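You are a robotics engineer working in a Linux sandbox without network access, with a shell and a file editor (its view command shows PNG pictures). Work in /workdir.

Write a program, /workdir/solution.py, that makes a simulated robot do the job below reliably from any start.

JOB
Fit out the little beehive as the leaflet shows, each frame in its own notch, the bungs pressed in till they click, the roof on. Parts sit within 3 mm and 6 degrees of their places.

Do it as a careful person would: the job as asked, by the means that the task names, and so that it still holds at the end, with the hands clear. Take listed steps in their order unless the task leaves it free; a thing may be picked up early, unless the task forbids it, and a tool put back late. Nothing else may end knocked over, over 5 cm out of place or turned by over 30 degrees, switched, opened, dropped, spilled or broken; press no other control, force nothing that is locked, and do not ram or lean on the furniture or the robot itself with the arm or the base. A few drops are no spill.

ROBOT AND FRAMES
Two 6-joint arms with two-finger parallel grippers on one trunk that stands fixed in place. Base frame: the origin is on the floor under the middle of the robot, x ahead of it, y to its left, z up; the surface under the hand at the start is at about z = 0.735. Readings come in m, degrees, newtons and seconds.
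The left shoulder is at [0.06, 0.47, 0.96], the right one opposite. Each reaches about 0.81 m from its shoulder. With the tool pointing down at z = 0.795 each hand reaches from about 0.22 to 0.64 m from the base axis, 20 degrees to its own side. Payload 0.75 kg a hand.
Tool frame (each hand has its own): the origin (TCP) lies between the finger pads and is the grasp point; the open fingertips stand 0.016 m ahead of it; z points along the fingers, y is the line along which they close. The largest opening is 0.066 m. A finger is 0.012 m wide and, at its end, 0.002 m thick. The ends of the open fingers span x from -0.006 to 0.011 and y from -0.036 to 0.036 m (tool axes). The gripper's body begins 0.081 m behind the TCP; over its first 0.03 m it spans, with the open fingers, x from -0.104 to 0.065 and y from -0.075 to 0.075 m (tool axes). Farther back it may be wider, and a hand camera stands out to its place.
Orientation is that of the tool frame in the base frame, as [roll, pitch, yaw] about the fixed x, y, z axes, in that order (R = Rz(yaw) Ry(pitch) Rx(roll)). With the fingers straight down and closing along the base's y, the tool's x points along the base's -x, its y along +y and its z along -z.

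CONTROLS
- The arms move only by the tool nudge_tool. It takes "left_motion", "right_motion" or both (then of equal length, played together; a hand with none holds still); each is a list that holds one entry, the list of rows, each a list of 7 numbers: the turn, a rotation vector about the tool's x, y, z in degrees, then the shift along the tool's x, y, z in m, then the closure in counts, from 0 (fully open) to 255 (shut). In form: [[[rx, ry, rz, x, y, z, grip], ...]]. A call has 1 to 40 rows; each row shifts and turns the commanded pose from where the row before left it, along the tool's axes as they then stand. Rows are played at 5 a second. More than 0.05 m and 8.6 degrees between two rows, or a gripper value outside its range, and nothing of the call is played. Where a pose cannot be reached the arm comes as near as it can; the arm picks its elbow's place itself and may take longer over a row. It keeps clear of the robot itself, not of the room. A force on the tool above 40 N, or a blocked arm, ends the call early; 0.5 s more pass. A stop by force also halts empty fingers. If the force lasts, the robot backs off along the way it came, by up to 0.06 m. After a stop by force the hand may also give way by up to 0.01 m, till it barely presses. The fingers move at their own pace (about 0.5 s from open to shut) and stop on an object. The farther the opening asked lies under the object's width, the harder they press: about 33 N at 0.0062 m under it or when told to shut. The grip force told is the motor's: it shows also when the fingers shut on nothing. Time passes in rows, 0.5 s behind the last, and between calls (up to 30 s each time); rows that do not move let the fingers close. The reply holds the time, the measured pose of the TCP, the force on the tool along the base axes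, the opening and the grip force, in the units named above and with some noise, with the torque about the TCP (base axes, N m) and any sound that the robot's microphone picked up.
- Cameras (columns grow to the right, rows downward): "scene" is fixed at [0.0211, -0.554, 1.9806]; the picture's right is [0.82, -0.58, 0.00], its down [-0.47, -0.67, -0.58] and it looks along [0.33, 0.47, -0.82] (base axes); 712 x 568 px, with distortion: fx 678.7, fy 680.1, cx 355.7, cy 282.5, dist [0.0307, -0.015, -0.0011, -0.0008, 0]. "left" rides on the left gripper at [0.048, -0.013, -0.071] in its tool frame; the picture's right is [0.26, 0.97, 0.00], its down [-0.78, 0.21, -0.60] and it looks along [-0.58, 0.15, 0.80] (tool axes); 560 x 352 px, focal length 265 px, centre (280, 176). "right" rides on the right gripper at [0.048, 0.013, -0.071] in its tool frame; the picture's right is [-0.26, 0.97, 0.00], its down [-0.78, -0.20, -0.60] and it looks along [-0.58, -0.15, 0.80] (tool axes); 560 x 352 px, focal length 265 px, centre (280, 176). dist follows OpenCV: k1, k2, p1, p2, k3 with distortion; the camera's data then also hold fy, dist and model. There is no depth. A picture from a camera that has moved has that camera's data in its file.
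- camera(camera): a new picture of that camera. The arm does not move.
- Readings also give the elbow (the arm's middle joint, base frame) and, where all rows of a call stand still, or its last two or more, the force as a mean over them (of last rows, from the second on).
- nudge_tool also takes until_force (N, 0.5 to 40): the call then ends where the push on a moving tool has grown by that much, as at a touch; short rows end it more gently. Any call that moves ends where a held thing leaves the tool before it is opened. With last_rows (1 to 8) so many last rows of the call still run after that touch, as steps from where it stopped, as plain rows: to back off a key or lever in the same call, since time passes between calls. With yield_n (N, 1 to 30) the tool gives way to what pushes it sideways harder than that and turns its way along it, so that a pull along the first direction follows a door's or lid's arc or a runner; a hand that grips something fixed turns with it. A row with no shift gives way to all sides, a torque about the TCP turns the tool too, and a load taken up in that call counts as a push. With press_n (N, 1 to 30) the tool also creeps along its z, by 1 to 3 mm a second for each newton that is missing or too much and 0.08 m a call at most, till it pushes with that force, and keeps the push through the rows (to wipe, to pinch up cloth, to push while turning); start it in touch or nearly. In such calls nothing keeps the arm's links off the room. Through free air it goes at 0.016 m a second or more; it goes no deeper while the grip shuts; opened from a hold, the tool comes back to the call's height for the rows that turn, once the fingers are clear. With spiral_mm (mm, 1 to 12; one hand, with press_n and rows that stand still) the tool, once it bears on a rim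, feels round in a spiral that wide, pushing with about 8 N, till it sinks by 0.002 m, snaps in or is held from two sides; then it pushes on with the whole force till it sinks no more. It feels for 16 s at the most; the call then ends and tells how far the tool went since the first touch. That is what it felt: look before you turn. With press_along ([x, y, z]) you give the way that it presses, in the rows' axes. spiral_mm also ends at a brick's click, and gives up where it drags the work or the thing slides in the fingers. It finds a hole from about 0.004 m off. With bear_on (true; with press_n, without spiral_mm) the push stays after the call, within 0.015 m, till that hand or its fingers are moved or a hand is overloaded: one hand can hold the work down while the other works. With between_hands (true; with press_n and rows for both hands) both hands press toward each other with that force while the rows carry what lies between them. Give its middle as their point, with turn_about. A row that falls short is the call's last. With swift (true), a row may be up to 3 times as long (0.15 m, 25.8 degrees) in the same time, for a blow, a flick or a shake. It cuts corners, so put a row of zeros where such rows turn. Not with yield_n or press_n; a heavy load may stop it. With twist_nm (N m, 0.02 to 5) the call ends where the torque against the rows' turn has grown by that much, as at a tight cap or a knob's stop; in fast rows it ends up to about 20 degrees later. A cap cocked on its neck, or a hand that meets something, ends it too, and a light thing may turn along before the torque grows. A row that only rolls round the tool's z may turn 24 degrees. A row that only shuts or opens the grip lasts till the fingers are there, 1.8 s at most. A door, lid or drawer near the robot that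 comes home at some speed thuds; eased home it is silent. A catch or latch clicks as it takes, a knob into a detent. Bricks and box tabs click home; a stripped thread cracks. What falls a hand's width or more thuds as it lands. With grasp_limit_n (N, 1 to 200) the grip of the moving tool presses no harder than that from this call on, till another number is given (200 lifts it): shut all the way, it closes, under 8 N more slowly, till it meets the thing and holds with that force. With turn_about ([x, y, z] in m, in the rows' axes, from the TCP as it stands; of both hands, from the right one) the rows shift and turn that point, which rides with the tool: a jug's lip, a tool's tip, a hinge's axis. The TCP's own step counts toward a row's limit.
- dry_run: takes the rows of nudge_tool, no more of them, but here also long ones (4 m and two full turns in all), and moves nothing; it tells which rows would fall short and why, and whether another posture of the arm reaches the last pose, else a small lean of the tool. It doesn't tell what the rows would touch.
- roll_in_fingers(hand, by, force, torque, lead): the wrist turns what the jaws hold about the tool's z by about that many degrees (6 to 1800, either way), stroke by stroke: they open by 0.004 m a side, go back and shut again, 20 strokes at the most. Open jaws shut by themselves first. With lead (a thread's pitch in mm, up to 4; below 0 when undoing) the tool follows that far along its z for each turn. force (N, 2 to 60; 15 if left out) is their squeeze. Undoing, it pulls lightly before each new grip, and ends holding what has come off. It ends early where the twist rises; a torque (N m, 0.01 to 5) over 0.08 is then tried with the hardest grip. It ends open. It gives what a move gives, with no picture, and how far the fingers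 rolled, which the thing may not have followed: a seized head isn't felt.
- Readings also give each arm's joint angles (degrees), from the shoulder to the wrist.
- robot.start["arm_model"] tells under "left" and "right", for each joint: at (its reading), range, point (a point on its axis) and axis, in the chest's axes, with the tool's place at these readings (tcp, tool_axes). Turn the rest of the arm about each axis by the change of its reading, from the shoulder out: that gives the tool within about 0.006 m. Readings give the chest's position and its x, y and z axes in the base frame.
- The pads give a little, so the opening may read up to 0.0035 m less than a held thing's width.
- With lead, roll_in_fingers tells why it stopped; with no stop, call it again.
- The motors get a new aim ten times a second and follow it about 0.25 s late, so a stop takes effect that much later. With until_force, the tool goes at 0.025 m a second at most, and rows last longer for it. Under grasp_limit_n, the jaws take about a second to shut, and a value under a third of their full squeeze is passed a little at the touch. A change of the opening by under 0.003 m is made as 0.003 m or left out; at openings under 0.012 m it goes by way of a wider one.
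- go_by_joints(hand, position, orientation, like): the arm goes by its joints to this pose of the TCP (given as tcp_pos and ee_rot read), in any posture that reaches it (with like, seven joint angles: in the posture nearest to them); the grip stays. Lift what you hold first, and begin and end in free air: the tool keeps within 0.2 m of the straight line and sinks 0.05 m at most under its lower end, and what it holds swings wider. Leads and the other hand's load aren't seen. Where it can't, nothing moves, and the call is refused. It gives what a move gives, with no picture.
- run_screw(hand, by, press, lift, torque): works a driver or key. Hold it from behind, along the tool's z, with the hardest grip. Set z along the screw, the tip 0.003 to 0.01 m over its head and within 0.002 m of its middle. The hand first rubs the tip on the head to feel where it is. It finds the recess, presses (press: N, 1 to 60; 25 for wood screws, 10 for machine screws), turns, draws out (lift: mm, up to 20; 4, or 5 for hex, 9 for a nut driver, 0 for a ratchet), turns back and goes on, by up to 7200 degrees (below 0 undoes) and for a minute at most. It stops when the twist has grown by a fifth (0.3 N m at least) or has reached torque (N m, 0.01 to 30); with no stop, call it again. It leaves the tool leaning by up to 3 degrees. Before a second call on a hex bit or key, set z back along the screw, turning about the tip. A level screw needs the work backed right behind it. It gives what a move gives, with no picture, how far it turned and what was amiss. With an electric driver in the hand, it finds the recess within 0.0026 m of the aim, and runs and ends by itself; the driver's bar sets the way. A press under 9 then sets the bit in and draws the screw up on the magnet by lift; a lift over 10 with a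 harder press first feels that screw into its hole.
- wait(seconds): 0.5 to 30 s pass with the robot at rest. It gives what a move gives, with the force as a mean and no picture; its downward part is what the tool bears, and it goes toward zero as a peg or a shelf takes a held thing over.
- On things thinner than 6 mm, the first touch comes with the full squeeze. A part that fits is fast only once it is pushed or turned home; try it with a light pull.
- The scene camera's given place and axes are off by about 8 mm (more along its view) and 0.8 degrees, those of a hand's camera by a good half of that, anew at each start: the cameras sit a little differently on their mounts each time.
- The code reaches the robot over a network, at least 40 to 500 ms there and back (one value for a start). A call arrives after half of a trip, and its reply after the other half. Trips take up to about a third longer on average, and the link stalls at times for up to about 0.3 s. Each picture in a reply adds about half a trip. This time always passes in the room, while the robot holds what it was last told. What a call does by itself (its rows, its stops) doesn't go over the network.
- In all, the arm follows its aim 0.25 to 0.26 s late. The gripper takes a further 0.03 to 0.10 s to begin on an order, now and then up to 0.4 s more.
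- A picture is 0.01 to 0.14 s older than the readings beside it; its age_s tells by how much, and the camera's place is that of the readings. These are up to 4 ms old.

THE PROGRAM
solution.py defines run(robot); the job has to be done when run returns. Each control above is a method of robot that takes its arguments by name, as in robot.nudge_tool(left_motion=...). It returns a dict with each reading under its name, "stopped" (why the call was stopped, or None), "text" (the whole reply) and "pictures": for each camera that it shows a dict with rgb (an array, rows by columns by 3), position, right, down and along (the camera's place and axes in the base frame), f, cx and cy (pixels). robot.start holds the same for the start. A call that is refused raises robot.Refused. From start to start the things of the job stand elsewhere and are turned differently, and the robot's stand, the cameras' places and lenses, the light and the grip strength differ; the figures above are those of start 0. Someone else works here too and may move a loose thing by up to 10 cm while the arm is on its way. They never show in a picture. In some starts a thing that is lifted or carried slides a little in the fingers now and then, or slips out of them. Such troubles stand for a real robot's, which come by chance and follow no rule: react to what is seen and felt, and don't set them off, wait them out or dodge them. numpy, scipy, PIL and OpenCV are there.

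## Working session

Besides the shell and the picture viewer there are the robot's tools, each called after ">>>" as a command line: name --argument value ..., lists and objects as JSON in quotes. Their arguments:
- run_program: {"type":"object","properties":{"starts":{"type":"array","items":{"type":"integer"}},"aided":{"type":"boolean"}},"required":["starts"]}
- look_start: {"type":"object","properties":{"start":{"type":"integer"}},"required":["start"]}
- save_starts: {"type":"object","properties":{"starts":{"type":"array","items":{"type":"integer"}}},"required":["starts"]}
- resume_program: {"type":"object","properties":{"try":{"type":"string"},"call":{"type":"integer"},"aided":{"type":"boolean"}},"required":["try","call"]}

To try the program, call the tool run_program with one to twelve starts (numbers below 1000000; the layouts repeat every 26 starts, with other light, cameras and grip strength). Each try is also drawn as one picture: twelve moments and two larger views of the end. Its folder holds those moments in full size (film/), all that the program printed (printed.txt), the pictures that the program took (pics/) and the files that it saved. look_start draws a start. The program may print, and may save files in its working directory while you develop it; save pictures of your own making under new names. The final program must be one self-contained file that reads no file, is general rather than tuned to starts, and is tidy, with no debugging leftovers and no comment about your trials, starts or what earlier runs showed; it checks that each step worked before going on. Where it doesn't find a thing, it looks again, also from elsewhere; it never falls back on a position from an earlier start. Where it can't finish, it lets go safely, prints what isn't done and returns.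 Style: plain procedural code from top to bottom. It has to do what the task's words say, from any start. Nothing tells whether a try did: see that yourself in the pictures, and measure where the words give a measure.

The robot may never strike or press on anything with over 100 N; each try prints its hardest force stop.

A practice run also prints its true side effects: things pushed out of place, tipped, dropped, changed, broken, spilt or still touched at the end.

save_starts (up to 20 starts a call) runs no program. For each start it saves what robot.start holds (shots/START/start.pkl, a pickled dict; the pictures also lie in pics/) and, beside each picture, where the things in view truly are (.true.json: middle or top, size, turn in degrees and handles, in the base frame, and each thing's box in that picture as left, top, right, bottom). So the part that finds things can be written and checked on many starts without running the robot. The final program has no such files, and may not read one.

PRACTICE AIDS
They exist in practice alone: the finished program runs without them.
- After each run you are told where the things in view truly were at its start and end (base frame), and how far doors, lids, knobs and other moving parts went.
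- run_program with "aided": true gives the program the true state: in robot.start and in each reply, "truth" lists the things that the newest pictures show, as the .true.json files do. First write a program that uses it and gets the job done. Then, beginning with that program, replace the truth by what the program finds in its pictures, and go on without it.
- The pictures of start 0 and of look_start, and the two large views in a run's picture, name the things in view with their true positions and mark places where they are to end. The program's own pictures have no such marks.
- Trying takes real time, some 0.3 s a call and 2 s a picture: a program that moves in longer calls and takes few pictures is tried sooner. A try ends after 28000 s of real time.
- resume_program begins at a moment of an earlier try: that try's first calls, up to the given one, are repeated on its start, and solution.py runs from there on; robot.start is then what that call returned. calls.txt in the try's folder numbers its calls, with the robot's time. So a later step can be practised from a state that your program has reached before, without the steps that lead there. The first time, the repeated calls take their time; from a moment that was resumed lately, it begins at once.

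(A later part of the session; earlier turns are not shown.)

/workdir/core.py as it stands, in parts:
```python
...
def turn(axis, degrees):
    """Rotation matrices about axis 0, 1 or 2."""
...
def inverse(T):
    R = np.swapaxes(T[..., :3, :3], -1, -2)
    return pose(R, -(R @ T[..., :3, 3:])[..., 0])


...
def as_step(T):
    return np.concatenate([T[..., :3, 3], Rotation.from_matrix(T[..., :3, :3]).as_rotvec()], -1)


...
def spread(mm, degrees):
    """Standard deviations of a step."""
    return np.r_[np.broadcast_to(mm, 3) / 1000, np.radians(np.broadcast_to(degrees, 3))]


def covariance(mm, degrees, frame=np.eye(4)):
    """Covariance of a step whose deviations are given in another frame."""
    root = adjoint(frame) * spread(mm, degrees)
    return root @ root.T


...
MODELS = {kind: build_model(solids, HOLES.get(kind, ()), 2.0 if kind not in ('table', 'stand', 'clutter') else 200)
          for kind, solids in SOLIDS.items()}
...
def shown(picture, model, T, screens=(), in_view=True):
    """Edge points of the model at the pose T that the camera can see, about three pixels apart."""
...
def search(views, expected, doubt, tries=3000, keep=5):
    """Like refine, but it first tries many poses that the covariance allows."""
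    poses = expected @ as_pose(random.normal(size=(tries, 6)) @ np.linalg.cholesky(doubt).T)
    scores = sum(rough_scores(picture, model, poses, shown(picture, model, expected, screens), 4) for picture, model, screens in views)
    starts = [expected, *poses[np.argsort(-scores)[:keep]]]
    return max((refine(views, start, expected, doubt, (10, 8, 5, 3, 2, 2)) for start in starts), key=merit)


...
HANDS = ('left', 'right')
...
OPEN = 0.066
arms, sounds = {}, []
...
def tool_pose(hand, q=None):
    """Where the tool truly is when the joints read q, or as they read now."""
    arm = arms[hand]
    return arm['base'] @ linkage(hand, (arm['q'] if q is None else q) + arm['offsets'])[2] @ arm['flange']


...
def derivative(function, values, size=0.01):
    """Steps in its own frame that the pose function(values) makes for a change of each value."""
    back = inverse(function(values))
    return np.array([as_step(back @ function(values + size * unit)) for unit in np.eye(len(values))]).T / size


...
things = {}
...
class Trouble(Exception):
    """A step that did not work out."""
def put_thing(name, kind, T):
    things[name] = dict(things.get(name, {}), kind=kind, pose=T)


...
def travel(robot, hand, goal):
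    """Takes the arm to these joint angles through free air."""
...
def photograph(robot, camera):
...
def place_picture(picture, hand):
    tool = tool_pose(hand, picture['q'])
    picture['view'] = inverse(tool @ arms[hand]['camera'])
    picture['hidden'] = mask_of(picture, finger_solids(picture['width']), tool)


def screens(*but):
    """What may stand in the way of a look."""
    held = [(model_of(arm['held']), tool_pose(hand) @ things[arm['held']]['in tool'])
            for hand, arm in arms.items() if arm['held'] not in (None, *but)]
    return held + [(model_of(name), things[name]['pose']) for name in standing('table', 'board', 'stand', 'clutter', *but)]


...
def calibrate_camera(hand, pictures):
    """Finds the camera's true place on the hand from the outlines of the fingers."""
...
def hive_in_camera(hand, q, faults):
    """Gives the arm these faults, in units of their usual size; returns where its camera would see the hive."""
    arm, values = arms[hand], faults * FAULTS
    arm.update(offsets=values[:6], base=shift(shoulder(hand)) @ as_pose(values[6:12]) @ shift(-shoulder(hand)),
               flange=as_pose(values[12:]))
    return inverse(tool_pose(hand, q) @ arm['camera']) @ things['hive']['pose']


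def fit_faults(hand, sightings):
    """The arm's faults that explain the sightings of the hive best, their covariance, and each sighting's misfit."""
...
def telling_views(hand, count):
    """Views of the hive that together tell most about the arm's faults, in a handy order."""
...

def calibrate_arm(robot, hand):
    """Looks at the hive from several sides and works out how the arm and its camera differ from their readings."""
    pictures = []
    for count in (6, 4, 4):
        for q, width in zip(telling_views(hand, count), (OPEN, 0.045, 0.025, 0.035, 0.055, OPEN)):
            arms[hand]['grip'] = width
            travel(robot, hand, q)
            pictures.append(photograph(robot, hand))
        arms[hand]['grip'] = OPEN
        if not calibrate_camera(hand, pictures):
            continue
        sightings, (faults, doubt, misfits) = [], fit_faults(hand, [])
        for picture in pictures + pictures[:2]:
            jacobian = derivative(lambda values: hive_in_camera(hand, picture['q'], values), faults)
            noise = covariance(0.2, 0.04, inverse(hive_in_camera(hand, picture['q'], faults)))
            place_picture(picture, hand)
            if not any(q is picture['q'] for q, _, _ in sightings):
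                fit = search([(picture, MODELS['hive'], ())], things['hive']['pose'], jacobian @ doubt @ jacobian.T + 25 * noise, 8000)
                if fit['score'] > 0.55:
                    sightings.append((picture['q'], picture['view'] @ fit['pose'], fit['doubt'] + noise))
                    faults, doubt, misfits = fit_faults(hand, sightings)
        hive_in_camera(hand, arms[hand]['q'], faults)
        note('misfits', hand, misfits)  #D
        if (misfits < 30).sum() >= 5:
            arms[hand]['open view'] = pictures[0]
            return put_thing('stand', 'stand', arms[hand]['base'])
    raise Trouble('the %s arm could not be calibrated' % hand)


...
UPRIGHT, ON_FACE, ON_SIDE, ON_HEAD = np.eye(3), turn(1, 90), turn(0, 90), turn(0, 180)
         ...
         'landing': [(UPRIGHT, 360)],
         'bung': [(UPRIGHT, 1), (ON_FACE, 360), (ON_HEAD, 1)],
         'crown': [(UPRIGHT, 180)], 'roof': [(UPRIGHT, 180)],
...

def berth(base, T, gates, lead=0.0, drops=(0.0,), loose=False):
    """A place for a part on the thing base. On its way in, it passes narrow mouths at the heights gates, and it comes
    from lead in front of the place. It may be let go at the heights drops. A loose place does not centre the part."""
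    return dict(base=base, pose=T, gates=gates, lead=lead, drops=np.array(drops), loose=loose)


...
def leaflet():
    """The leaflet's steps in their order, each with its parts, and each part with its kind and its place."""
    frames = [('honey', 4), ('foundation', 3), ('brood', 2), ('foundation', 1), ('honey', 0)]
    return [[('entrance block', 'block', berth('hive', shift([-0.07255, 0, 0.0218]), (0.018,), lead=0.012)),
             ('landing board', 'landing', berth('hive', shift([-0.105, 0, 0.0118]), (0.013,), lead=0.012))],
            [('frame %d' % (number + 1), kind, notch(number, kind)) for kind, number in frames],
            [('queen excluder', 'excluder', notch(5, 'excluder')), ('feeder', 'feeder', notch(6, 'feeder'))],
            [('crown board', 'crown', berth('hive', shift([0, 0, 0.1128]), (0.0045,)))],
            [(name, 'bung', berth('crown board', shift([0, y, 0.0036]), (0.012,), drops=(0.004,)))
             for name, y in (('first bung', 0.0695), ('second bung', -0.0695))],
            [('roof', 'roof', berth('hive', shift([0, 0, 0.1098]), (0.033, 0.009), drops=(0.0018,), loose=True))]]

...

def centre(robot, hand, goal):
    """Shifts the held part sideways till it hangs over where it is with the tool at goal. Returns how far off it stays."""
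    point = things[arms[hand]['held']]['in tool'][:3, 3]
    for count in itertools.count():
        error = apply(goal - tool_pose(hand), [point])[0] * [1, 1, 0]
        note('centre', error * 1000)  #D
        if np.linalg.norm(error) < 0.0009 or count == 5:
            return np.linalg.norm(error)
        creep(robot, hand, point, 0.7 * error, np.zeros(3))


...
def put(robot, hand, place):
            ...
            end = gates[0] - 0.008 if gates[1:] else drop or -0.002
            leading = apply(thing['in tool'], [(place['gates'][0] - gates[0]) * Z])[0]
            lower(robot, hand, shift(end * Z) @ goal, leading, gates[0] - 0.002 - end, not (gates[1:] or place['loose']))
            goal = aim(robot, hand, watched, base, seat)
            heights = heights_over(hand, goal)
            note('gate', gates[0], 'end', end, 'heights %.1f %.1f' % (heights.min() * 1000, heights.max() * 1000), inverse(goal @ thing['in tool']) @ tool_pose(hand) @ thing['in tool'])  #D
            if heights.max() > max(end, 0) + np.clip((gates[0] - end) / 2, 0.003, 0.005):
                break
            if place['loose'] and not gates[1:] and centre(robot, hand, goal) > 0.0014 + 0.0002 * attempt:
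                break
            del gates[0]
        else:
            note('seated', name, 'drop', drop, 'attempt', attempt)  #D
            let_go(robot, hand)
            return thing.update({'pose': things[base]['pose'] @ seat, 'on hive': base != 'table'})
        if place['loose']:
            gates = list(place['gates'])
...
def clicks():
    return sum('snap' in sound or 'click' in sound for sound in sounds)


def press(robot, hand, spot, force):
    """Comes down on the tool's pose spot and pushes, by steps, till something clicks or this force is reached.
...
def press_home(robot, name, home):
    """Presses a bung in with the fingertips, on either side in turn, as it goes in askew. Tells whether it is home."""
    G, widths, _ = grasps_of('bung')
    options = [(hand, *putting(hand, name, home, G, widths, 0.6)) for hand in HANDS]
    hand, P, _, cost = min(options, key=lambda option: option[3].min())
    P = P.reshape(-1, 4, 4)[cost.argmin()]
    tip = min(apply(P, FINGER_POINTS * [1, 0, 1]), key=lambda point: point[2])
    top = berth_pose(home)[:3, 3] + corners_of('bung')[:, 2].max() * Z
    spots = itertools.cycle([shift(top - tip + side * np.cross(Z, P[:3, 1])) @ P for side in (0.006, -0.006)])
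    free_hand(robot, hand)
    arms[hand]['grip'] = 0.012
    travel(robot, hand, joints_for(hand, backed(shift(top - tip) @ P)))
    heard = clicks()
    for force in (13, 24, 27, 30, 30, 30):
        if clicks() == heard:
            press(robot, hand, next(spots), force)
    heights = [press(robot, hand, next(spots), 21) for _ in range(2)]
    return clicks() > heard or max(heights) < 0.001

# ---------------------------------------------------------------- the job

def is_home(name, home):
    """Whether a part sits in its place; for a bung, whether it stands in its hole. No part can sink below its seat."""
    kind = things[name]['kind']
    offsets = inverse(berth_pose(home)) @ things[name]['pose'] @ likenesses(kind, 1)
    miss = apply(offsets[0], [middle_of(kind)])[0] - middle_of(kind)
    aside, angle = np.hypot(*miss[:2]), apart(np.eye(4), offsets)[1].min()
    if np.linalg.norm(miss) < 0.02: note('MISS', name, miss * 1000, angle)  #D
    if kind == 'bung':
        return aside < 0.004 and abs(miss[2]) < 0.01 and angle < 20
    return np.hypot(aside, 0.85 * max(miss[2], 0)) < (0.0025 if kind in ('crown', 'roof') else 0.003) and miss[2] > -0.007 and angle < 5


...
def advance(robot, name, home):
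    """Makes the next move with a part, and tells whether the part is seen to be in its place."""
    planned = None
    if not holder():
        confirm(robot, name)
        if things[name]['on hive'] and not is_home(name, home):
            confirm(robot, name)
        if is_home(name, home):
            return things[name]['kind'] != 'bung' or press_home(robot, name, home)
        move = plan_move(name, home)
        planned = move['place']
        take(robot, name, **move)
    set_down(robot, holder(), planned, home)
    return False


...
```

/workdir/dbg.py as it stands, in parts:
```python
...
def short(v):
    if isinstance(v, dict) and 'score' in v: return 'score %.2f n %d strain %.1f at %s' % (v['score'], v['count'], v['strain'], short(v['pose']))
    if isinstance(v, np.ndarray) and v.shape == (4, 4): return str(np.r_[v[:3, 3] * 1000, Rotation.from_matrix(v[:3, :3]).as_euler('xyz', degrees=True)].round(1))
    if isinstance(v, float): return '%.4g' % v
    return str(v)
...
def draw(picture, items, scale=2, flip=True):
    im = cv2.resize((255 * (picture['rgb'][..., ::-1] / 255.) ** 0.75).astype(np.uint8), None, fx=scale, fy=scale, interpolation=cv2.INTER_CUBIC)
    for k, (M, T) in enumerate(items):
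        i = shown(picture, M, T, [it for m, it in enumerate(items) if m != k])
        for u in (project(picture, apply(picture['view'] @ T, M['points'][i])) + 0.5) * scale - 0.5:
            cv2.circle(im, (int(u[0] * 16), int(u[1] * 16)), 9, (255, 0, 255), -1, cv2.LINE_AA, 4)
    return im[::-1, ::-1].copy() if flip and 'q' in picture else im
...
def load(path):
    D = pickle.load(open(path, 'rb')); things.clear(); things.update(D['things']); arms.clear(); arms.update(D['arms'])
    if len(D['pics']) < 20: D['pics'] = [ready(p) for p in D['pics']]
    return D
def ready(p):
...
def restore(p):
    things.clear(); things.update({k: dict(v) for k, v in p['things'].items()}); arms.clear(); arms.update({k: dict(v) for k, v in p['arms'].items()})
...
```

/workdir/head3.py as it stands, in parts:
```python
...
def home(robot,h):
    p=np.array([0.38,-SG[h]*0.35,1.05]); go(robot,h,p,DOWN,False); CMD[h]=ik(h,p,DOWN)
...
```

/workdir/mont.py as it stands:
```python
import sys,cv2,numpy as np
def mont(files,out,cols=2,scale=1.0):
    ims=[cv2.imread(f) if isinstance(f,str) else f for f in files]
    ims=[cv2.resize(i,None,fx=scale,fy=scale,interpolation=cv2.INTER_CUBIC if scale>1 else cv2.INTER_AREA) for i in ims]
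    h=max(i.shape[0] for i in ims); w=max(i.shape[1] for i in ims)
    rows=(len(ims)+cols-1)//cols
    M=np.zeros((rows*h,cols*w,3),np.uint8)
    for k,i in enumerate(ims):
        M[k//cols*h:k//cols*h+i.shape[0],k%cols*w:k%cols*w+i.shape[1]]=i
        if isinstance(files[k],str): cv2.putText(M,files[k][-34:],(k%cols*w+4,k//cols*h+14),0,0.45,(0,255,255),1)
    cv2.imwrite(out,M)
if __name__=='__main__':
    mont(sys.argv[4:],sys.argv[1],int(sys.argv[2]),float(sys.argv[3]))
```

```bash
cd /workdir && grep -n "misfits" runs/041_start48/notes.txt; awk -F'[][ ]' '{n=$2+0} /^\[/{keep=(n>=240 && n<=310)} keep' runs/041_start48/notes.txt | cut -c1-200 | head -60; grep -h "misfits" runs/04[01]*/notes.txt | cut -c1-150
```

```text
1:[16 54s] misfits left [3.34 0.47 1.37 0.49 0.59 0.21]
2:[32 115s] misfits right [1442.05    9.36    0.95    1.05    1.96    1.78]
[243 599s] confirm frame 4 score 0.89 n 295 strain 0.6 at [654.6 195.4 744.4  -0.4  -0.3  -0.7]
[243 599s] PLAN frame 4 left 6.202 (1, 0) [637.4 196.2 829.  179.5 -45.3  -0.4] True
[245 604s] before frame 4 score 0.91 n 138 strain 0.4 at [654.5 195.  744.7  -0.2  -0.2  -1.1] [-0.1 -0.4  0.3  0.2  0.1 -0.3] opening 0.025
   lower 0.2 1.6 -13.4 r0.3 o0 f3 | 0.8 0.2 -9.1 r0.4 o0 f2 | 0.4 -0.7 -5.0 r0.4 o0 f3 | 0.1 -0.8 -3.0 r0.5 o1 f4 | 0.7 -1.3 1.1 r0.7 o0 f3 (5)
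[251 612s] closed 0.0168 0.018
[253 613s] held frame 4 1 score 0.79 n 94 [ 0.1 -0.   0.1  0.2  0.2 -0.2] width 16.8 
[254 619s] watch 116 [ 556.  -211.2 1028.   114.9  -33.2  150.9]
[257 630s] base score 0.23 n 484 strain 1.5 [-0.2 -1.8 -1.3 -0.3  0.   0.1]
[257 630s] hive 2 score 0.74 n 524 [11.  -5.   0.2 -0.  -0.2 -0.7]
[257 630s] HIVE MOVED [ 7.5 -4.2  0.   0.   0.  -0.4]
[257 630s] base score 0.75 n 517 strain 4.3 [ 3.5 -0.8  0.3 -0.  -0.2 -0.3]
[257 630s] base score 0.22 n 696 strain 2.5 [-1.   2.1 -0.4  0.2  0.1  0.3]
[257 630s] hive 2 score 0.83 n 711 [-7.1  4.  -0.1  0.1  0.1  0.3]
[257 630s] HIVE MOVED [-5.6  3.1  0.   0.   0.   0.3]
[257 630s] base score 0.85 n 699 strain 1.4 [-1.4  1.  -0.1  0.1  0.1  0. ]
[257 630s] held frame 4 2 score 0.75 n 415 [ 1.2 -0.1  0.5  0.7  0.5  0.6] width 16.8 
   lower 1.0 -1.9 -16.7 r0.5 o0 f1 | 0.9 -1.1 -9.9 r0.7 o0 f-1 | -0.5 1.6 -7.6 r0.4 o2 f3 | -0.5 -0.6 -3.7 r0.5 o0 f0 | -0.0 -0.2 -3.5 r0.5 o2 f0 | 0.4 -0.7 -1.0 r0.6 o1 f3 | 0.3 -0.7 -1.0 r0.6 o3 f2 
[268 640s] base score 0.18 n 444 strain 0.3 [ 1.  -0.1  0.1  0.  -0.1 -0. ]
[268 640s] hive 2 score 0.73 n 474 [ 9.2 -3.8  0.2 -0.  -0.2 -0.7]
[268 640s] HIVE MOVED [ 6.2 -3.2  0.   0.   0.  -0.4]
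[268 640s] base score 0.74 n 469 strain 2.9 [ 2.9 -0.6  0.3  0.  -0.2 -0.3]
[268 640s] base score 0.14 n 797 strain 0.6 [-0.8  0.7 -0.3  0.1  0.1  0. ]
[268 640s] hive 2 score 0.83 n 808 [-7.8  4.4 -0.1  0.1  0.1  0.4]
[268 640s] HIVE MOVED [-6.4  3.4  0.   0.   0.   0.4]
[268 640s] base score 0.85 n 790 strain 1.7 [-1.4  1.  -0.1  0.1  0.   0. ]
[268 640s] held frame 4 2 score 0.80 n 410 [-0.1  0.1  0.1 -0.1 -0.1 -0.2] width 16.8 
[268 640s] gate 0.0878 end 0.0798 heights 77.0 78.4 [-0.2 -0.  77.7  0.1  0.7  0.4]
   lower -0.1 0.2 -14.9 r0.8 o0 f2 | 0.1 -0.1 -10.0 r1.0 o0 f0 | -1.5 1.7 -11.2 r0.6 o4 f3 | -1.0 1.2 -8.6 r0.7 o4 f2 | -1.9 -0.3 -7.1 r0.7 o4 f3 | -0.5 0.0 -5.8 r0.8 o4 f3 | 1.2 -1.5 -1.6 r1.4 o2 f0 
[277 648s] base score 0.24 n 447 strain 1.4 [ 2.  -0.7 -0.7 -0.1 -0.1 -0.1]
[277 648s] hive 2 score 0.76 n 474 [ 9.1 -4.   0.3  0.  -0.2 -0.6]
[277 648s] HIVE MOVED [ 6.2 -3.6  0.   0.   0.  -0.3]
[277 648s] base score 0.77 n 461 strain 3.0 [ 2.9 -0.4  0.4  0.1 -0.2 -0.3]
[277 648s] base score 0.22 n 785 strain 1.3 [-1.6 -0.4 -0.2 -0.1  0.2  0.1]
[277 648s] hive 2 score 0.81 n 841 [-7.5  4.5 -0.1  0.1  0.1  0.4]
[277 648s] HIVE MOVED [-6.2  3.6  0.   0.   0.   0.3]
[277 648s] base score 0.83 n 822 strain 1.6 [-1.3  0.9 -0.1  0.   0.   0. ]
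[277 648s] held frame 4 2 score 0.77 n 368 [ 0.2 -0.   0.1 -0.  -0.3 -0. ] width 16.8 
[277 648s] gate 0.0708 end 0.0628 heights 61.6 64.1 [-1.9  0.2 62.9  0.7  1.1  0.4]
   lower 0.5 0.6 -64.8 r1.4 o0 f2 | 0.4 1.6 -62.7 r1.2 o2 f4 | -0.3 -0.8 -10.5 r1.1 o2 f2 | -0.2 -0.7 -7.4 r1.2 o2 f2 | -0.3 -0.7 -4.9 r1.1 o3 f3 | -0.7 -0.8 -2.5 r1.2 o3 f4 | -0.8 -0.6 -2.1 r1.1 o6 f
[300 668s] base score 0.30 n 464 strain 0.4 [ 0.1 -0.9 -0.8 -0.1  0.  -0. ]
[300 668s] hive 2 score 0.76 n 512 [ 9.4 -4.3  0.3  0.  -0.2 -0.7]
[300 668s] HIVE MOVED [ 6.4 -3.7  0.   0.   0.  -0.4]
[300 668s] base score 0.78 n 500 strain 3.2 [ 3.1 -0.5  0.3  0.  -0.2 -0.3]
[300 668s] base score 0.16 n 394 strain 0.1 [-0.1  0.3 -0.1  0.1  0.  -0. ]
[300 668s] hive 2 score 0.71 n 427 [-7.5  4.1 -0.3  0.2  0.2  0.5]
[300 668s] HIVE MOVED [-5.9  3.   0.   0.   0.   0.5]
[300 668s] base score 0.73 n 428 strain 2.0 [-1.6  1.1 -0.2  0.2  0.2  0. ]
[300 668s] held frame 4 2 score 0.72 n 161 [-0.   0.   0.1  0.   0.1  0.4] width 16.8 
[300 668s] gate 0.0168 end -0.002 heights -0.8 0.6 [-0.1  1.3 -0.1  0.7  0.6 -0.1]
[300 668s] seated frame 4 drop 0 attempt 0
[306 693s] hive 2 score 0.82 n 998 [-0.8  0.6  0.   0.  -0.1 -0.2]
[306 693s] HIVE MOVED [-1.3  0.5  0.   0.   0.  -0.2]
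[306 693s] confirm frame 4 score 0.91 n 140 strain 0.2 at [574.4   4.4 774.    0.8   0.1  -0.8]
[306 693s] MISS frame 4 [0.43 0.02 0.83] 0.8847
[306 693s] MISS frame 4 [0.43 0.02 0.83] 0.8847
[306 693s] CHECKPOINT
[310 711s] confirm frame 3 score 0.80 n 194 strain 0.8 at [658.7 404.5 743.9   0.8  -0.2  -1. ]
[310 711s] PLAN frame 3 left 4.967 (1, 0) [ 642.9  403.6  828.2 -179.   -35.2   -1.5] True
[16 52s] misfits left [0.99 2.06 1.51 1.34 3.06 1.42]
[30 106s] misfits right [2.16 1.56 0.46 1.4  2.03 1.04]
[17 63s] misfits left [1.35 1.55 1.82 0.65 0.85 2.28]
[34 138s] misfits right [0.96 0.14 0.93 0.19 1.7  1.96]
[16 54s] misfits left [0.1  0.3  0.29 0.34 0.32 0.24]
[33 130s] misfits right [0.68 1.11 0.61 0.53 0.99 0.76]
[17 67s] misfits left [0.4  0.19 0.79 0.44 0.29 0.88]
[32 129s] misfits right [0.51 0.42 0.78 1.54 0.45 0.74]
[17 58s] misfits left [0.05 0.18 0.36 0.22 0.37 0.4 ]
[32 118s] misfits right [1.   0.59 0.9  0.44 1.03 0.32]
[17 68s] misfits left [0.26 2.25 0.65 0.26 0.95 0.54]
[31 130s] misfits right [0.47 0.46 0.64 0.23 0.67 0.67]
[18 72s] misfits left [0.94 0.85 2.13 2.01 5.44 1.04]
[32 130s] misfits right [0.41 1.24 0.37 0.08 0.56 0.11]
[16 66s] misfits left [0.3  0.35 0.82 0.29 0.32 0.1 ]
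[32 141s] misfits right [0.57 0.7  1.22 0.28 1.19 0.16]
[17 53s] misfits left [1.3  0.1  0.92 0.3  0.27 0.48]
[34 122s] misfits right [0.53 1.32 4.79 2.8  3.79 1.61]
[16 58s] misfits left [0.54 0.92 0.33 0.74 0.15 0.45]
[32 124s] misfits right [0.97 0.89 0.14 0.5  0.62 0.69]
[17 64s] misfits left [2.19 2.08 3.19 4.46 1.42 0.78]
[34 140s] misfits right [0.08 0.57 0.12 0.68 0.44 0.35]
[16 59s] misfits left [2.71 1.01 0.22 1.8  0.92 0.75]
[30 117s] misfits right [0.58 0.28 0.89 0.66 0.74 0.68]
[17 54s] misfits left [1.16 0.3  0.42 0.11 0.28 0.34]
[34 124s] misfits right [1.13 1.1  1.63 1.33 2.03 0.78]
[17 62s] misfits left [1.66 0.39 0.27 0.11 0.19 0.26]
[34 136s] misfits right [1.85 1.66 1.52 0.57 3.77 5.58]
[16 54s] misfits left [3.34 0.47 1.37 0.49 0.59 0.21]
[32 115s] misfits right [1442.05    9.36    0.95    1.05    1.96    1.78]
[17 63s] misfits left [0.56 0.42 0.31 1.51 0.45 0.72]
[34 139s] misfits right [0.31 0.48 0.36 1.33 0.7  1.38]
[18 74s] misfits left [2.18 0.74 0.38 0.27 1.14 1.99]
[34 138s] misfits right [0.81 0.25 0.68 0.75 1.25 0.38]
[18 72s] misfits left [4.07 1.38 0.69 2.08 9.58 2.84]
[34 135s] misfits right [0.31 1.55 0.52 0.62 1.62 1.03]
[16 62s] misfits left [0.65 1.62 0.36 0.23 0.45 0.31]
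[33 139s] misfits right [0.6  0.35 0.21 1.16 0.5  1.38]
[16 52s] misfits left [0.69 2.79 1.97 0.72 0.52 0.47]
[32 116s] misfits right [1.72 0.53 1.43 0.15 0.33 0.3 ]
[17 59s] misfits left [0.53 0.45 0.46 0.38 0.15 0.26]
[34 131s] misfits right [0.43 0.4  0.21 3.77 0.29 1.65]
[16 60s] misfits left [1.31 1.14 0.82 0.72 0.43 0.42]
[34 135s] misfits right [0.75 0.74 0.85 0.52 0.95 0.55]
[17 62s] misfits left [1.35 3.06 0.61 1.32 1.22 0.39]
[33 128s] misfits right [2.25 1.75 0.43 0.24 0.86 0.58]
[17 56s] misfits left [1.32 0.5  0.87 0.77 0.65 0.4 ]
[33 121s] misfits right [0.35 0.28 0.26 0.2  0.18 0.15]
```

```bash
cd /workdir
python3 - <<'EOF'
def sub(path, a, b):
    s=open(path).read(); assert s.count(a)==1,(path,a,s.count(a)); open(path,'w').write(s.replace(a,b))
f='src/f_look.py'
s=open(f).read(); i=s.index('def calibrate_arm(')
s=s[:i]+'''def sight_hive(hand, pictures):
    """Fits the hive to one picture after the other, each guided by those before, and gives the arm the faults that
    explain them. Sightings at odds with the rest are made anew. Returns how many agree."""
    sightings, (faults, doubt, misfits) = {}, fit_faults(hand, [])
    for _ in range(3):
        for number in sorted(set(range(len(pictures))) - set(sightings)):
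            picture = pictures[number]
            jacobian = derivative(lambda values: hive_in_camera(hand, picture['q'], values), faults)
            noise = covariance(0.2, 0.04, inverse(hive_in_camera(hand, picture['q'], faults)))
            place_picture(picture, hand)
            fit = search([(picture, MODELS['hive'], ())], things['hive']['pose'], jacobian @ doubt @ jacobian.T + 25 * noise, 8000)
            if fit['score'] > 0.55:
                sightings[number] = picture['q'], picture['view'] @ fit['pose'], fit['doubt'] + noise
                faults, doubt, misfits = fit_faults(hand, sightings.values())
        note('misfits', hand, list(sightings), misfits)  #D
        sightings = {number: sightings[number] for number, misfit in zip(sightings, misfits) if misfit < 20}
        faults, doubt, misfits = fit_faults(hand, sightings.values())
    hive_in_camera(hand, arms[hand]['q'], faults)
    return len(sightings)


def calibrate_arm(robot, hand):
    """Looks at the hive from several sides and works out how the arm and its camera differ from their readings."""
    pictures = []
    for count in (6, 4, 4):
        for q, width in zip(telling_views(hand, count), (OPEN, 0.045, 0.025, 0.035, 0.055, OPEN)):
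            arms[hand]['grip'] = width
            travel(robot, hand, q)
            pictures.append(photograph(robot, hand))
        arms[hand]['grip'] = OPEN
        if calibrate_camera(hand, pictures) and sight_hive(hand, pictures) >= 6:
            arms[hand]['open view'] = pictures[0]
            return put_thing('stand', 'stand', arms[hand]['base'])
    raise Trouble('the %s arm could not be calibrated' % hand)


'''
open(f,'w').write(s)
g='src/g_find.py'
sub(g,"(ON_HEAD, 1)],","(ON_HEAD, 1), (turn(0, 35), 360)],")
h='src/h_plan.py'
sub(h,'''def berth(base, T, gates, lead=0.0, drops=(0.0,), loose=False):
    """A place for a part on the thing base. On its way in, it passes narrow mouths at the heights gates, and it comes
    from lead in front of the place. It may be let go at the heights drops. A loose place does not centre the part."""
    return dict(base=base, pose=T, gates=gates, lead=lead, drops=np.array(drops), loose=loose)
''','''def berth(base, T, gates, lead=0.0, drops=(0.0,), slack=np.inf, loose=False):
    """A place for a part on the thing base. On its way in, it passes narrow mouths at the heights gates, and it comes
    from lead in front of the place. It may be let go at the heights drops, and slack off the middle at the most.
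    A loose place does not centre the part."""
    return dict(base=base, pose=T, gates=gates, lead=lead, drops=np.array(drops), slack=slack, loose=loose)
''')
sub(h,"(0.012,), drops=(0.004,)))","(0.012,), drops=(0.004,), slack=0.0014))")
sub(h,"drops=(0.0018,), loose=True)","drops=(0.0018,), slack=0.0014, loose=True)")
m='src/i_move.py'
sub(m,'''def centre(robot, hand, goal):
    """Shifts the held part sideways till it hangs over where it is with the tool at goal. Returns how far off it stays."""
''','''def centre(robot, hand, goal, steps):
    """Shifts the held part sideways, in so many steps at the most, till it hangs over where it is with the tool at goal.
    Returns how far off it stays."""
''')
sub(m,"or count == 5:","or count == steps:")
sub(m,"if place['loose'] and not gates[1:] and centre(robot, hand, goal) > 0.0014 + 0.0002 * attempt:","if not gates[1:] and centre(robot, hand, goal, 5 * place['loose']) > place['slack'] + 0.0002 * attempt:")
sub(m,'''    heights = [press(robot, hand, next(spots), 21) for _ in range(2)]
    return clicks() > heard or max(heights) < 0.001
''','''    heights = [press(robot, hand, next(spots), 21) for _ in range(2)]
    if clicks() == heard and max(heights) > 0.001:
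        things[name]['pose'] = None
        raise Trouble('the %s does not click in' % name)
''')
sub(m,"as it goes in askew. Tells whether it is home.","as it goes in askew.")
j='src/j_job.py'
sub(j,"and angle < 20","and angle < 17")
sub(j,'''            return things[name]['kind'] != 'bung' or press_home(robot, name, home)
''','''            if things[name]['kind'] == 'bung':
                press_home(robot, name, home)
            return True
''')
EOF
./mk.sh xr.py
cat > t74.py <<'EOF'
import sys
exec(open('core.py').read()); exec(open('dbg.py').read())
def note(*a): print(*map(short,a))
for run_ in sys.argv[1:]:
    D=load('runs/%s/log.pkl'%run_); final={h:dict(a) for h,a in arms.items()}
    for hand in HANDS:
        P=[p for p in D['pics'] if p['camera']==hand][:6]; restore(P[-1]); P=[ready(p) for p in P]; t=time.time()
        print(calibrate_camera(hand,P), sight_hive(hand,P), '%.0fs'%(time.time()-t))
        Q=np.array([p['q'] for p in D['pics'] if p['camera']==hand]); new=tool_pose(hand,Q); arms[hand]=final[hand]
        d=np.linalg.norm((tool_pose(hand,Q)-new)[:,:3,3],axis=1)*1000; print(run_,hand,'change mm: median %.1f max %.1f'%(np.median(d),d.max()))
EOF
python3 t74.py 041_start48 041_start42 041_start52
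```

```text
misfits left [0, 1, 2, 3, 4, 5] [3.36 0.49 1.45 0.51 0.58 0.27]
misfits left [0, 1, 2, 3, 4, 5] [3.36 0.49 1.45 0.51 0.58 0.27]
misfits left [0, 1, 2, 3, 4, 5] [3.36 0.49 1.45 0.51 0.58 0.27]
True 6 4s
041_start48 left change mm: median 0.0 max 0.0
misfits right [0, 1, 2, 3, 4, 5] [1442.43    9.86    0.91    1.06    2.02    1.76]
misfits right [1, 2, 3, 4, 5] [6.63 1.51 0.83 2.8  0.93]
misfits right [1, 2, 3, 4, 5] [6.63 1.51 0.83 2.8  0.93]
True 5 4s
041_start48 right change mm: median 0.3 max 0.5
misfits left [0, 1, 2, 3, 4, 5] [1.15 0.31 0.4  0.1  0.28 0.31]
misfits left [0, 1, 2, 3, 4, 5] [1.15 0.31 0.4  0.1  0.28 0.31]
misfits left [0, 1, 2, 3, 4, 5] [1.15 0.31 0.4  0.1  0.28 0.31]
True 6 4s
041_start42 left change mm: median 0.0 max 0.0
misfits right [0, 1, 2, 3, 4, 5] [1.13 1.06 1.57 1.37 2.02 0.78]
misfits right [0, 1, 2, 3, 4, 5] [1.13 1.06 1.57 1.37 2.02 0.78]
misfits right [0, 1, 2, 3, 4, 5] [1.13 1.06 1.57 1.37 2.02 0.78]
True 6 4s
041_start42 right change mm: median 0.0 max 0.0
misfits left [0, 1, 2, 3, 4, 5] [4.1  1.46 0.71 2.07 9.72 2.81]
misfits left [0, 1, 2, 3, 4, 5] [4.1  1.46 0.71 2.07 9.72 2.81]
misfits left [0, 1, 2, 3, 4, 5] [4.1  1.46 0.71 2.07 9.72 2.81]
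True 6 4s
041_start52 left change mm: median 0.0 max 0.1
misfits right [0, 1, 2, 3, 4, 5] [0.3  1.54 0.52 0.59 1.61 1.02]
misfits right [0, 1, 2, 3, 4, 5] [0.3  1.54 0.52 0.59 1.61 1.02]
misfits right [0, 1, 2, 3, 4, 5] [0.3  1.54 0.52 0.59 1.61 1.02]
True 6 4s
041_start52 right change mm: median 0.0 max 0.0
```

```bash
cd /workdir && cat > t75.py <<'EOF'
import sys
exec(open('core.py').read()); exec(open('dbg.py').read())
from mont import mont
def note(*a): print(*map(short,a))
D=load('runs/041_start48/log.pkl'); hand='right'
P=[p for p in D['pics'] if p['camera']==hand][:6]; restore(P[-1]); P=[ready(p) for p in P]
calibrate_camera(hand,P)
_s=search
def search(*a):
    f=_s(*a); print('   fit %.2f n %d strain %.1f'%(f['score'],f['count'],f['strain']),short(inverse(things['hive']['pose'])@f['pose'])); return f
sight_hive(hand,P)
print(arms[hand]['offsets'],short(arms[hand]['base']),short(arms[hand]['flange']))
ims=[]
for p in P:
    place_picture(p,hand); print(p['q']); ims.append(draw(p,[(MODELS['hive'],things['hive']['pose'])],1))
mont(ims,'v/m.png',3)
EOF
python3 t75.py
```

```text
   fit 0.80 n 858 strain 4.5 [ 4.   8.6  2.4  0.5 -2.6 -2.9]
   fit 0.70 n 773 strain 17.1 [-13.4   8.4  -1.6   0.5   0.2   2.1]
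   fit 0.69 n 932 strain 39.9 [-5.  11.6  5.2  0.6 -0.6  0.8]
   fit 0.75 n 893 strain 8.4 [-3.  -3.1 -3.7 -0.3  0.   0.2]
   fit 0.69 n 923 strain 28.6 [ 5.2 -7.5  4.6 -0.5 -0.8 -0.2]
   fit 0.71 n 752 strain 4.1 [-1.9  1.8  0.2  0.  -0.1  0. ]
misfits right [0, 1, 2, 3, 4, 5] [1450.36    9.07    0.8     1.15    2.07    1.78]
   fit 0.26 n 825 strain 6.3 [ 3.1 -1.2 -1.7 -0.2 -0.2 -0.2]
misfits right [1, 2, 3, 4, 5] [5.97 1.35 0.91 2.85 0.97]
   fit 0.26 n 828 strain 6.8 [ 3.1 -1.6 -1.7 -0.3 -0.2 -0.2]
misfits right [1, 2, 3, 4, 5] [5.97 1.35 0.91 2.85 0.97]
[-0.89 -0.51  0.14  1.51  3.65 -2.21] [22.9  0.1 -2.6 -0.   0.2 -0.4] [-0.1 -0.4  0.  -0.   0.1 -0. ]
[ 31.83  55.07  28.23  21.14  81.05 -99.  ]
[ 68.55  46.04  60.44 -57.1   72.82 -22.52]
[ 21.73  21.18 109.64  95.01  46.68  -2.98]
[19.64 41.65 55.01 52.01 77.17 41.29]
[ 64.07  23.81  86.07 -43.83  42.42 125.92]
[ 30.18  17.78 105.74  72.92  19.47 165.66]
```

View /workdir/v/m.png

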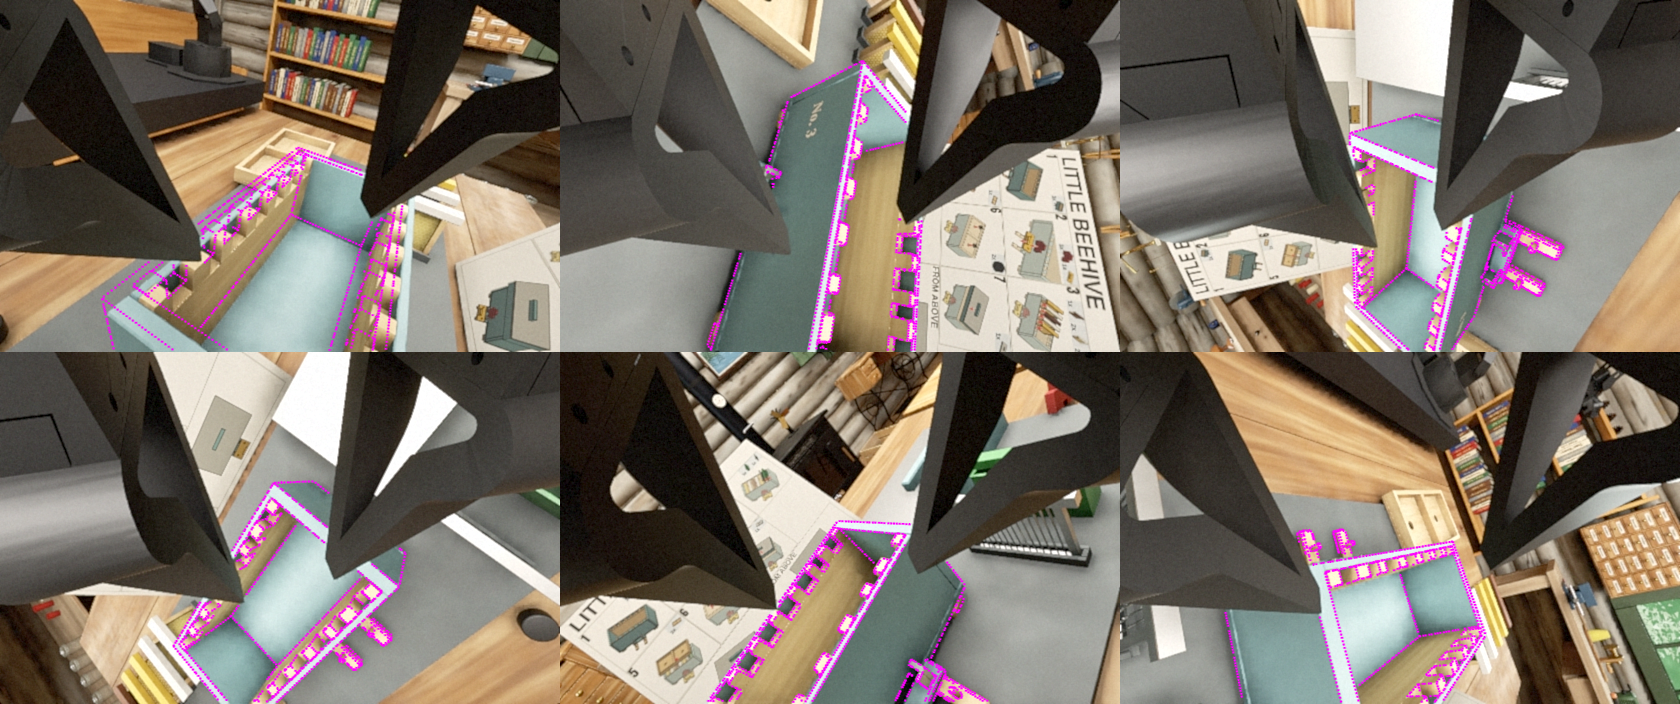

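```bash
cd /workdir && cat > t76.py <<'EOF'
import sys
exec(open('core.py').read()); exec(open('dbg.py').read())
D=load('runs/%s/log.pkl'%sys.argv[1]); hand=sys.argv[2]; final={h:dict(a) for h,a in arms.items()}; H=D['pics'][20]['things']['hive']['pose']
np.set_printoptions(precision=1)
for p in D['pics']:
    if p['camera']!=hand or p['call']>int(sys.argv[3]): continue
    restore(p); p=ready(p); arms[hand].update({k:final[hand][k] for k in ('base','offsets','flange','camera')}); place_picture(p,hand)
    things['hive']['pose']=H
    if len(shown(p,MODELS['hive'],H))<300: continue
    f=search([(p,MODELS['hive'],screens('hive'))],H,covariance(4,1.2,inverse(p['view']@H))+covariance(3,0.5),6000)
    if f['score']<0.55 or f['count']<250: continue
    cam=inverse(p['view']@f['pose']@inverse(H)); fn=lambda q:tool_pose(hand,q)@arms[hand]['camera']
    J=derivative(fn,p['q']); e=as_step(inverse(fn(p['q']))@cam); W=1/spread(0.7,0.15)
    dq=np.linalg.solve((J.T*W**2)@J+np.eye(6)/2**2,(J.T*W**2)@e)
    print(p['call'],'q',p['q'].round(0),'%.2f'%f['score'],'cam err',e[:3]*1000,np.degrees(e[3:]),'dq',dq,arms[hand]['held'] or '')
EOF
python3 t76.py 041_start48 right 600
```

```text
20 q [ 32.  55.  28.  21.  81. -99.] 0.80 cam err [4.4 3.9 6.5] [-0.3  0.7 -0.2] dq [ 0.7 -1.6  3.2  0.3 -1.3 -0.5] 
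22 q [ 69.  46.  60. -57.  73. -23.] 0.75 cam err [-0.6 -0.2 -0.2] [-0.1  0.1  0. ] dq [-0.  -0.1  0.   0.1 -0.1 -0.1] 
25 q [ 22.  21. 110.  95.  47.  -3.] 0.72 cam err [ 1.4 -0.5 -0.8] [-0.1 -0.3  0.1] dq [ 0.  -0.2 -0.1 -0.5 -0.2  0.8] 
27 q [20. 42. 55. 52. 77. 41.] 0.76 cam err [ 0.8 -0.1 -0.7] [-0.1 -0.2  0. ] dq [ 0.   0.  -0.3 -0.2  0.2  0.4] 
29 q [ 64.  24.  86. -44.  42. 126.] 0.71 cam err [ 1.2 -1.1  0.1] [-0.1 -0.3 -0.1] dq [ 0.   0.3 -0.6  0.3  0.5 -0.3] 
32 q [ 30.  18. 106.  73.  19. 166.] 0.72 cam err [-0.5 -1.  -1.1] [-0.2  0.1  0.2] dq [-0.2  0.1 -0.3 -0.9  0.5  0.9] 
77 q [  60.   54.   49.  -30.   60. -109.] 0.70 cam err [ 0.  -1.6 -1.2] [-0.5 -0.   0.1] dq [-0.2  0.  -0.4  0.7  0.3 -0.6] entrance block
87 q [  58.   57.   46.  -28.   60. -111.] 0.66 cam err [ 0.1 -0.9 -1.1] [-0.4  0.   0. ] dq [-0.2 -0.  -0.3  0.5  0.3 -0.5] entrance block
101 q [  58.   58.   47.  -29.   58. -110.] 0.65 cam err [ 0.3 -0.8 -1.1] [-0.4 -0.   0. ] dq [-0.2 -0.1 -0.1  0.5  0.2 -0.4] entrance block
107 q [ 59.  16.  99. -51.  45. -52.] 0.69 cam err [-1.4 -0.8 -1.3] [-0.2  0.3  0.1] dq [-0.2 -0.1 -0.3  0.8  0.1 -1. ] 
169 q [ 65.  54.  67. -49.  47. -84.] 0.60 cam err [ 0.4 -0.6 -0.7] [-0.   0.2 -0.2] dq [-0.1 -0.2  0.2  0.  -0.  -0.3] landing board
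177 q [42. 32. 56. 14. 68. 84.] 0.78 cam err [ 0.4 -0.6  0.1] [ 0.   0.  -0.1] dq [ 0.   0.2 -0.2  0.   0.1  0. ] 
195 q [  28.   37.   53.   25.   72. -100.] 0.81 cam err [-1.3  0.5 -0.5] [-0.   0.3  0.1] dq [-0.1  0.4 -0.9  0.   0.8  0.1] 
204 q [  28.   37.   53.   25.   72. -100.] 0.80 cam err [-1.   0.3 -0.6] [-0.1  0.2  0.1] dq [-0.1  0.3 -0.7  0.1  0.6  0.1] 
215 q [  28.   37.   53.   25.   72. -100.] 0.77 cam err [-1.  -0.2 -0.7] [-0.2  0.2  0.1] dq [-0.2  0.3 -0.6  0.2  0.6 -0.1] 
232 q [  28.   37.   53.   25.   72. -100.] 0.70 cam err [-0.4 -0.5 -0.7] [-0.3  0.1  0.1] dq [-0.2  0.1 -0.2  0.3  0.2 -0.2] 
238 q [ 53.  42.  44. -25.  70. -98.] 0.83 cam err [-0.8 -0.7 -0.3] [-0.3  0.1 -0. ] dq [-0.1  0.2 -0.6  0.4  0.3 -0.4] 
257 q [ 23.  53.  30.  41.  89. -39.] 0.74 cam err [ 7.1 -4.4  2.8] [ 0.5  0.6 -0.1] dq [ 0.8 -1.8  3.5  0.  -1.1 -1. ] 
268 q [ 23.  53.  30.  41.  89. -39.] 0.74 cam err [ 6.4 -4.   2.8] [ 0.6  0.7 -0.1] dq [ 0.7 -1.4  2.7  0.1 -0.7 -0.9] 
277 q [ 23.  53.  30.  41.  89. -39.] 0.75 cam err [ 7.4 -3.9  2.9] [ 0.6  0.5 -0.1] dq [ 0.8 -1.6  3.  -0.1 -0.9 -0.8] 
300 q [ 23.  53.  30.  41.  89. -39.] 0.68 cam err [ 7.3 -3.9  2.9] [ 0.6  0.6 -0.1] dq [ 0.8 -1.5  3.  -0.  -0.8 -0.8] 
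306 q [  51.   44.   41.  -24.   62. -131.] 0.83 cam err [-0.7 -0.6 -0. ] [-0.4 -0.  -0.1] dq [-0.1  0.3 -0.7  0.5  0.5 -0.5] 
324 q [23. 62. 31. 64. 80. 22.] 0.78 cam err [ -0.9 -10.2   1.3] [ 0.5 -0.4 -0.5] dq [ 0.9 -1.9  3.6 -0.1 -0.7 -1.3] 
333 q [23. 62. 31. 64. 81. 22.] 0.74 cam err [ -1.3 -10.1   1.1] [ 0.5 -0.3 -0.4] dq [ 0.8 -2.   4.   0.1 -0.8 -1.6] 
343 q [23. 62. 31. 64. 81. 22.] 0.73 cam err [ -0.6 -10.1   1.3] [ 0.5 -0.5 -0.4] dq [ 0.9 -1.8  3.4 -0.1 -0.6 -1.1] 
363 q [23. 62. 31. 64. 81. 22.] 0.72 cam err [ -0.5 -10.5   1.3] [ 0.4 -0.5 -0.4] dq [ 0.9 -1.9  3.6 -0.1 -0.7 -1.2] 
379 q [23. 62. 31. 64. 81. 22.] 0.71 cam err [ -0.7 -10.7   1.2] [ 0.4 -0.4 -0.5] dq [ 0.9 -2.   3.8 -0.1 -0.8 -1.4] 
385 q [38. 55. 31. 33. 76. 85.] 0.81 cam err [-2.5 -2.4 -0.1] [-0.3 -0.1 -0.2] dq [ 0.3 -0.6  1.1 -0.3 -0.3 -0.1] 
405 q [ 26.  39.  75.  75.  44. 153.] 0.78 cam err [ 0.1 -1.  -0.6] [-0.2 -0.1  0.2] dq [-0.1  0.2 -0.5 -0.4  0.3  0.6] 
416 q [ 26.  39.  75.  76.  44. 153.] 0.79 cam err [-0.  -1.  -0.7] [-0.3  0.   0.3] dq [-0.1  0.2 -0.5 -0.6  0.4  0.8] 
425 q [ 26.  39.  75.  76.  44. 153.] 0.78 cam err [ 0.  -1.  -0.6] [-0.3  0.   0.3] dq [-0.1  0.2 -0.5 -0.6  0.4  0.8] 
449 q [ 26.  39.  75.  76.  44. 153.] 0.69 cam err [-0.5 -0.8 -0.5] [-0.3  0.1  0.3] dq [-0.1  0.2 -0.6 -0.8  0.4  1. ] 
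474 q [ 31.  37.  91. 109.  46.  37.] 0.79 cam err [ 1.1 -1.2 -0.7] [-0.3 -0.3  0.1] dq [-0.1 -0.1 -0.3 -0.8 -0.2  1. ] 
484 q [ 31.  37.  91. 109.  46.  37.] 0.80 cam err [ 1.  -1.1 -0.7] [-0.3 -0.3  0.1] dq [-0.1 -0.1 -0.3 -0.8 -0.1  1. ] 
493 q [ 31.  37.  91. 109.  46.  37.] 0.81 cam err [ 1.1 -1.3 -0.7] [-0.3 -0.3  0.1] dq [-0.1 -0.1 -0.3 -0.8 -0.2  1.1] 
508 q [ 31.  37.  91. 109.  46.  37.] 0.78 cam err [ 0.8 -1.7 -0.7] [-0.4 -0.2  0.1] dq [-0.  -0.2 -0.3 -0.9 -0.3  1.2] 
525 q [ 31.  37.  91. 109.  46.  37.] 0.76 cam err [ 0.7 -1.3 -0.7] [-0.3 -0.2  0.1] dq [-0.  -0.1 -0.3 -0.8 -0.2  1. ] 
538 q [ 53.  18. 112. -58.  34. -83.] 0.71 cam err [-0.7 -3.8 -3.8] [-0.8  0.6  0.1] dq [-0.6 -0.3 -0.9  2.7  0.5 -3.4] 
546 q [ 51.  22. 111. -60.  30. -81.] 0.64 cam err [ 0.8 -2.4 -3.9] [-0.6  0.3  0.4] dq [-0.4 -0.5 -0.4  2.3  0.5 -2.5] queen excluder
549 q [  51.   43.   50.  -34.   60. -119.] 0.85 cam err [-1.1 -2.8  0.1] [-0.4  0.1 -0.5] dq [-0.3  0.4 -0.9  0.8  0.1 -1.2] queen excluder
559 q [  51.   44.   53.  -35.   58. -116.] 0.85 cam err [-1.  -2.5 -0.3] [-0.4  0.1 -0.5] dq [-0.3  0.3 -0.7  0.7  0.  -1.2] queen excluder
567 q [  51.   45.   55.  -36.   57. -114.] 0.85 cam err [-1.3 -2.4 -0.3] [-0.4  0.2 -0.5] dq [-0.2  0.4 -0.9  0.7  0.3 -1.3] queen excluder
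592 q [  51.   49.   60.  -40.   49. -108.] 0.76 cam err [-0.1 -1.8 -0.4] [-0.2 -0.1 -0.4] dq [-0.2 -0.  -0.   0.4 -0.4 -0.7] queen excluder
598 q [  49.   37.   49.  -20.   72. -113.] 0.81 cam err [-1.9 -2.6 -0.3] [-0.5  0.3 -0.4] dq [-0.3  0.6 -1.2  0.6  0.5 -1.1] 
```

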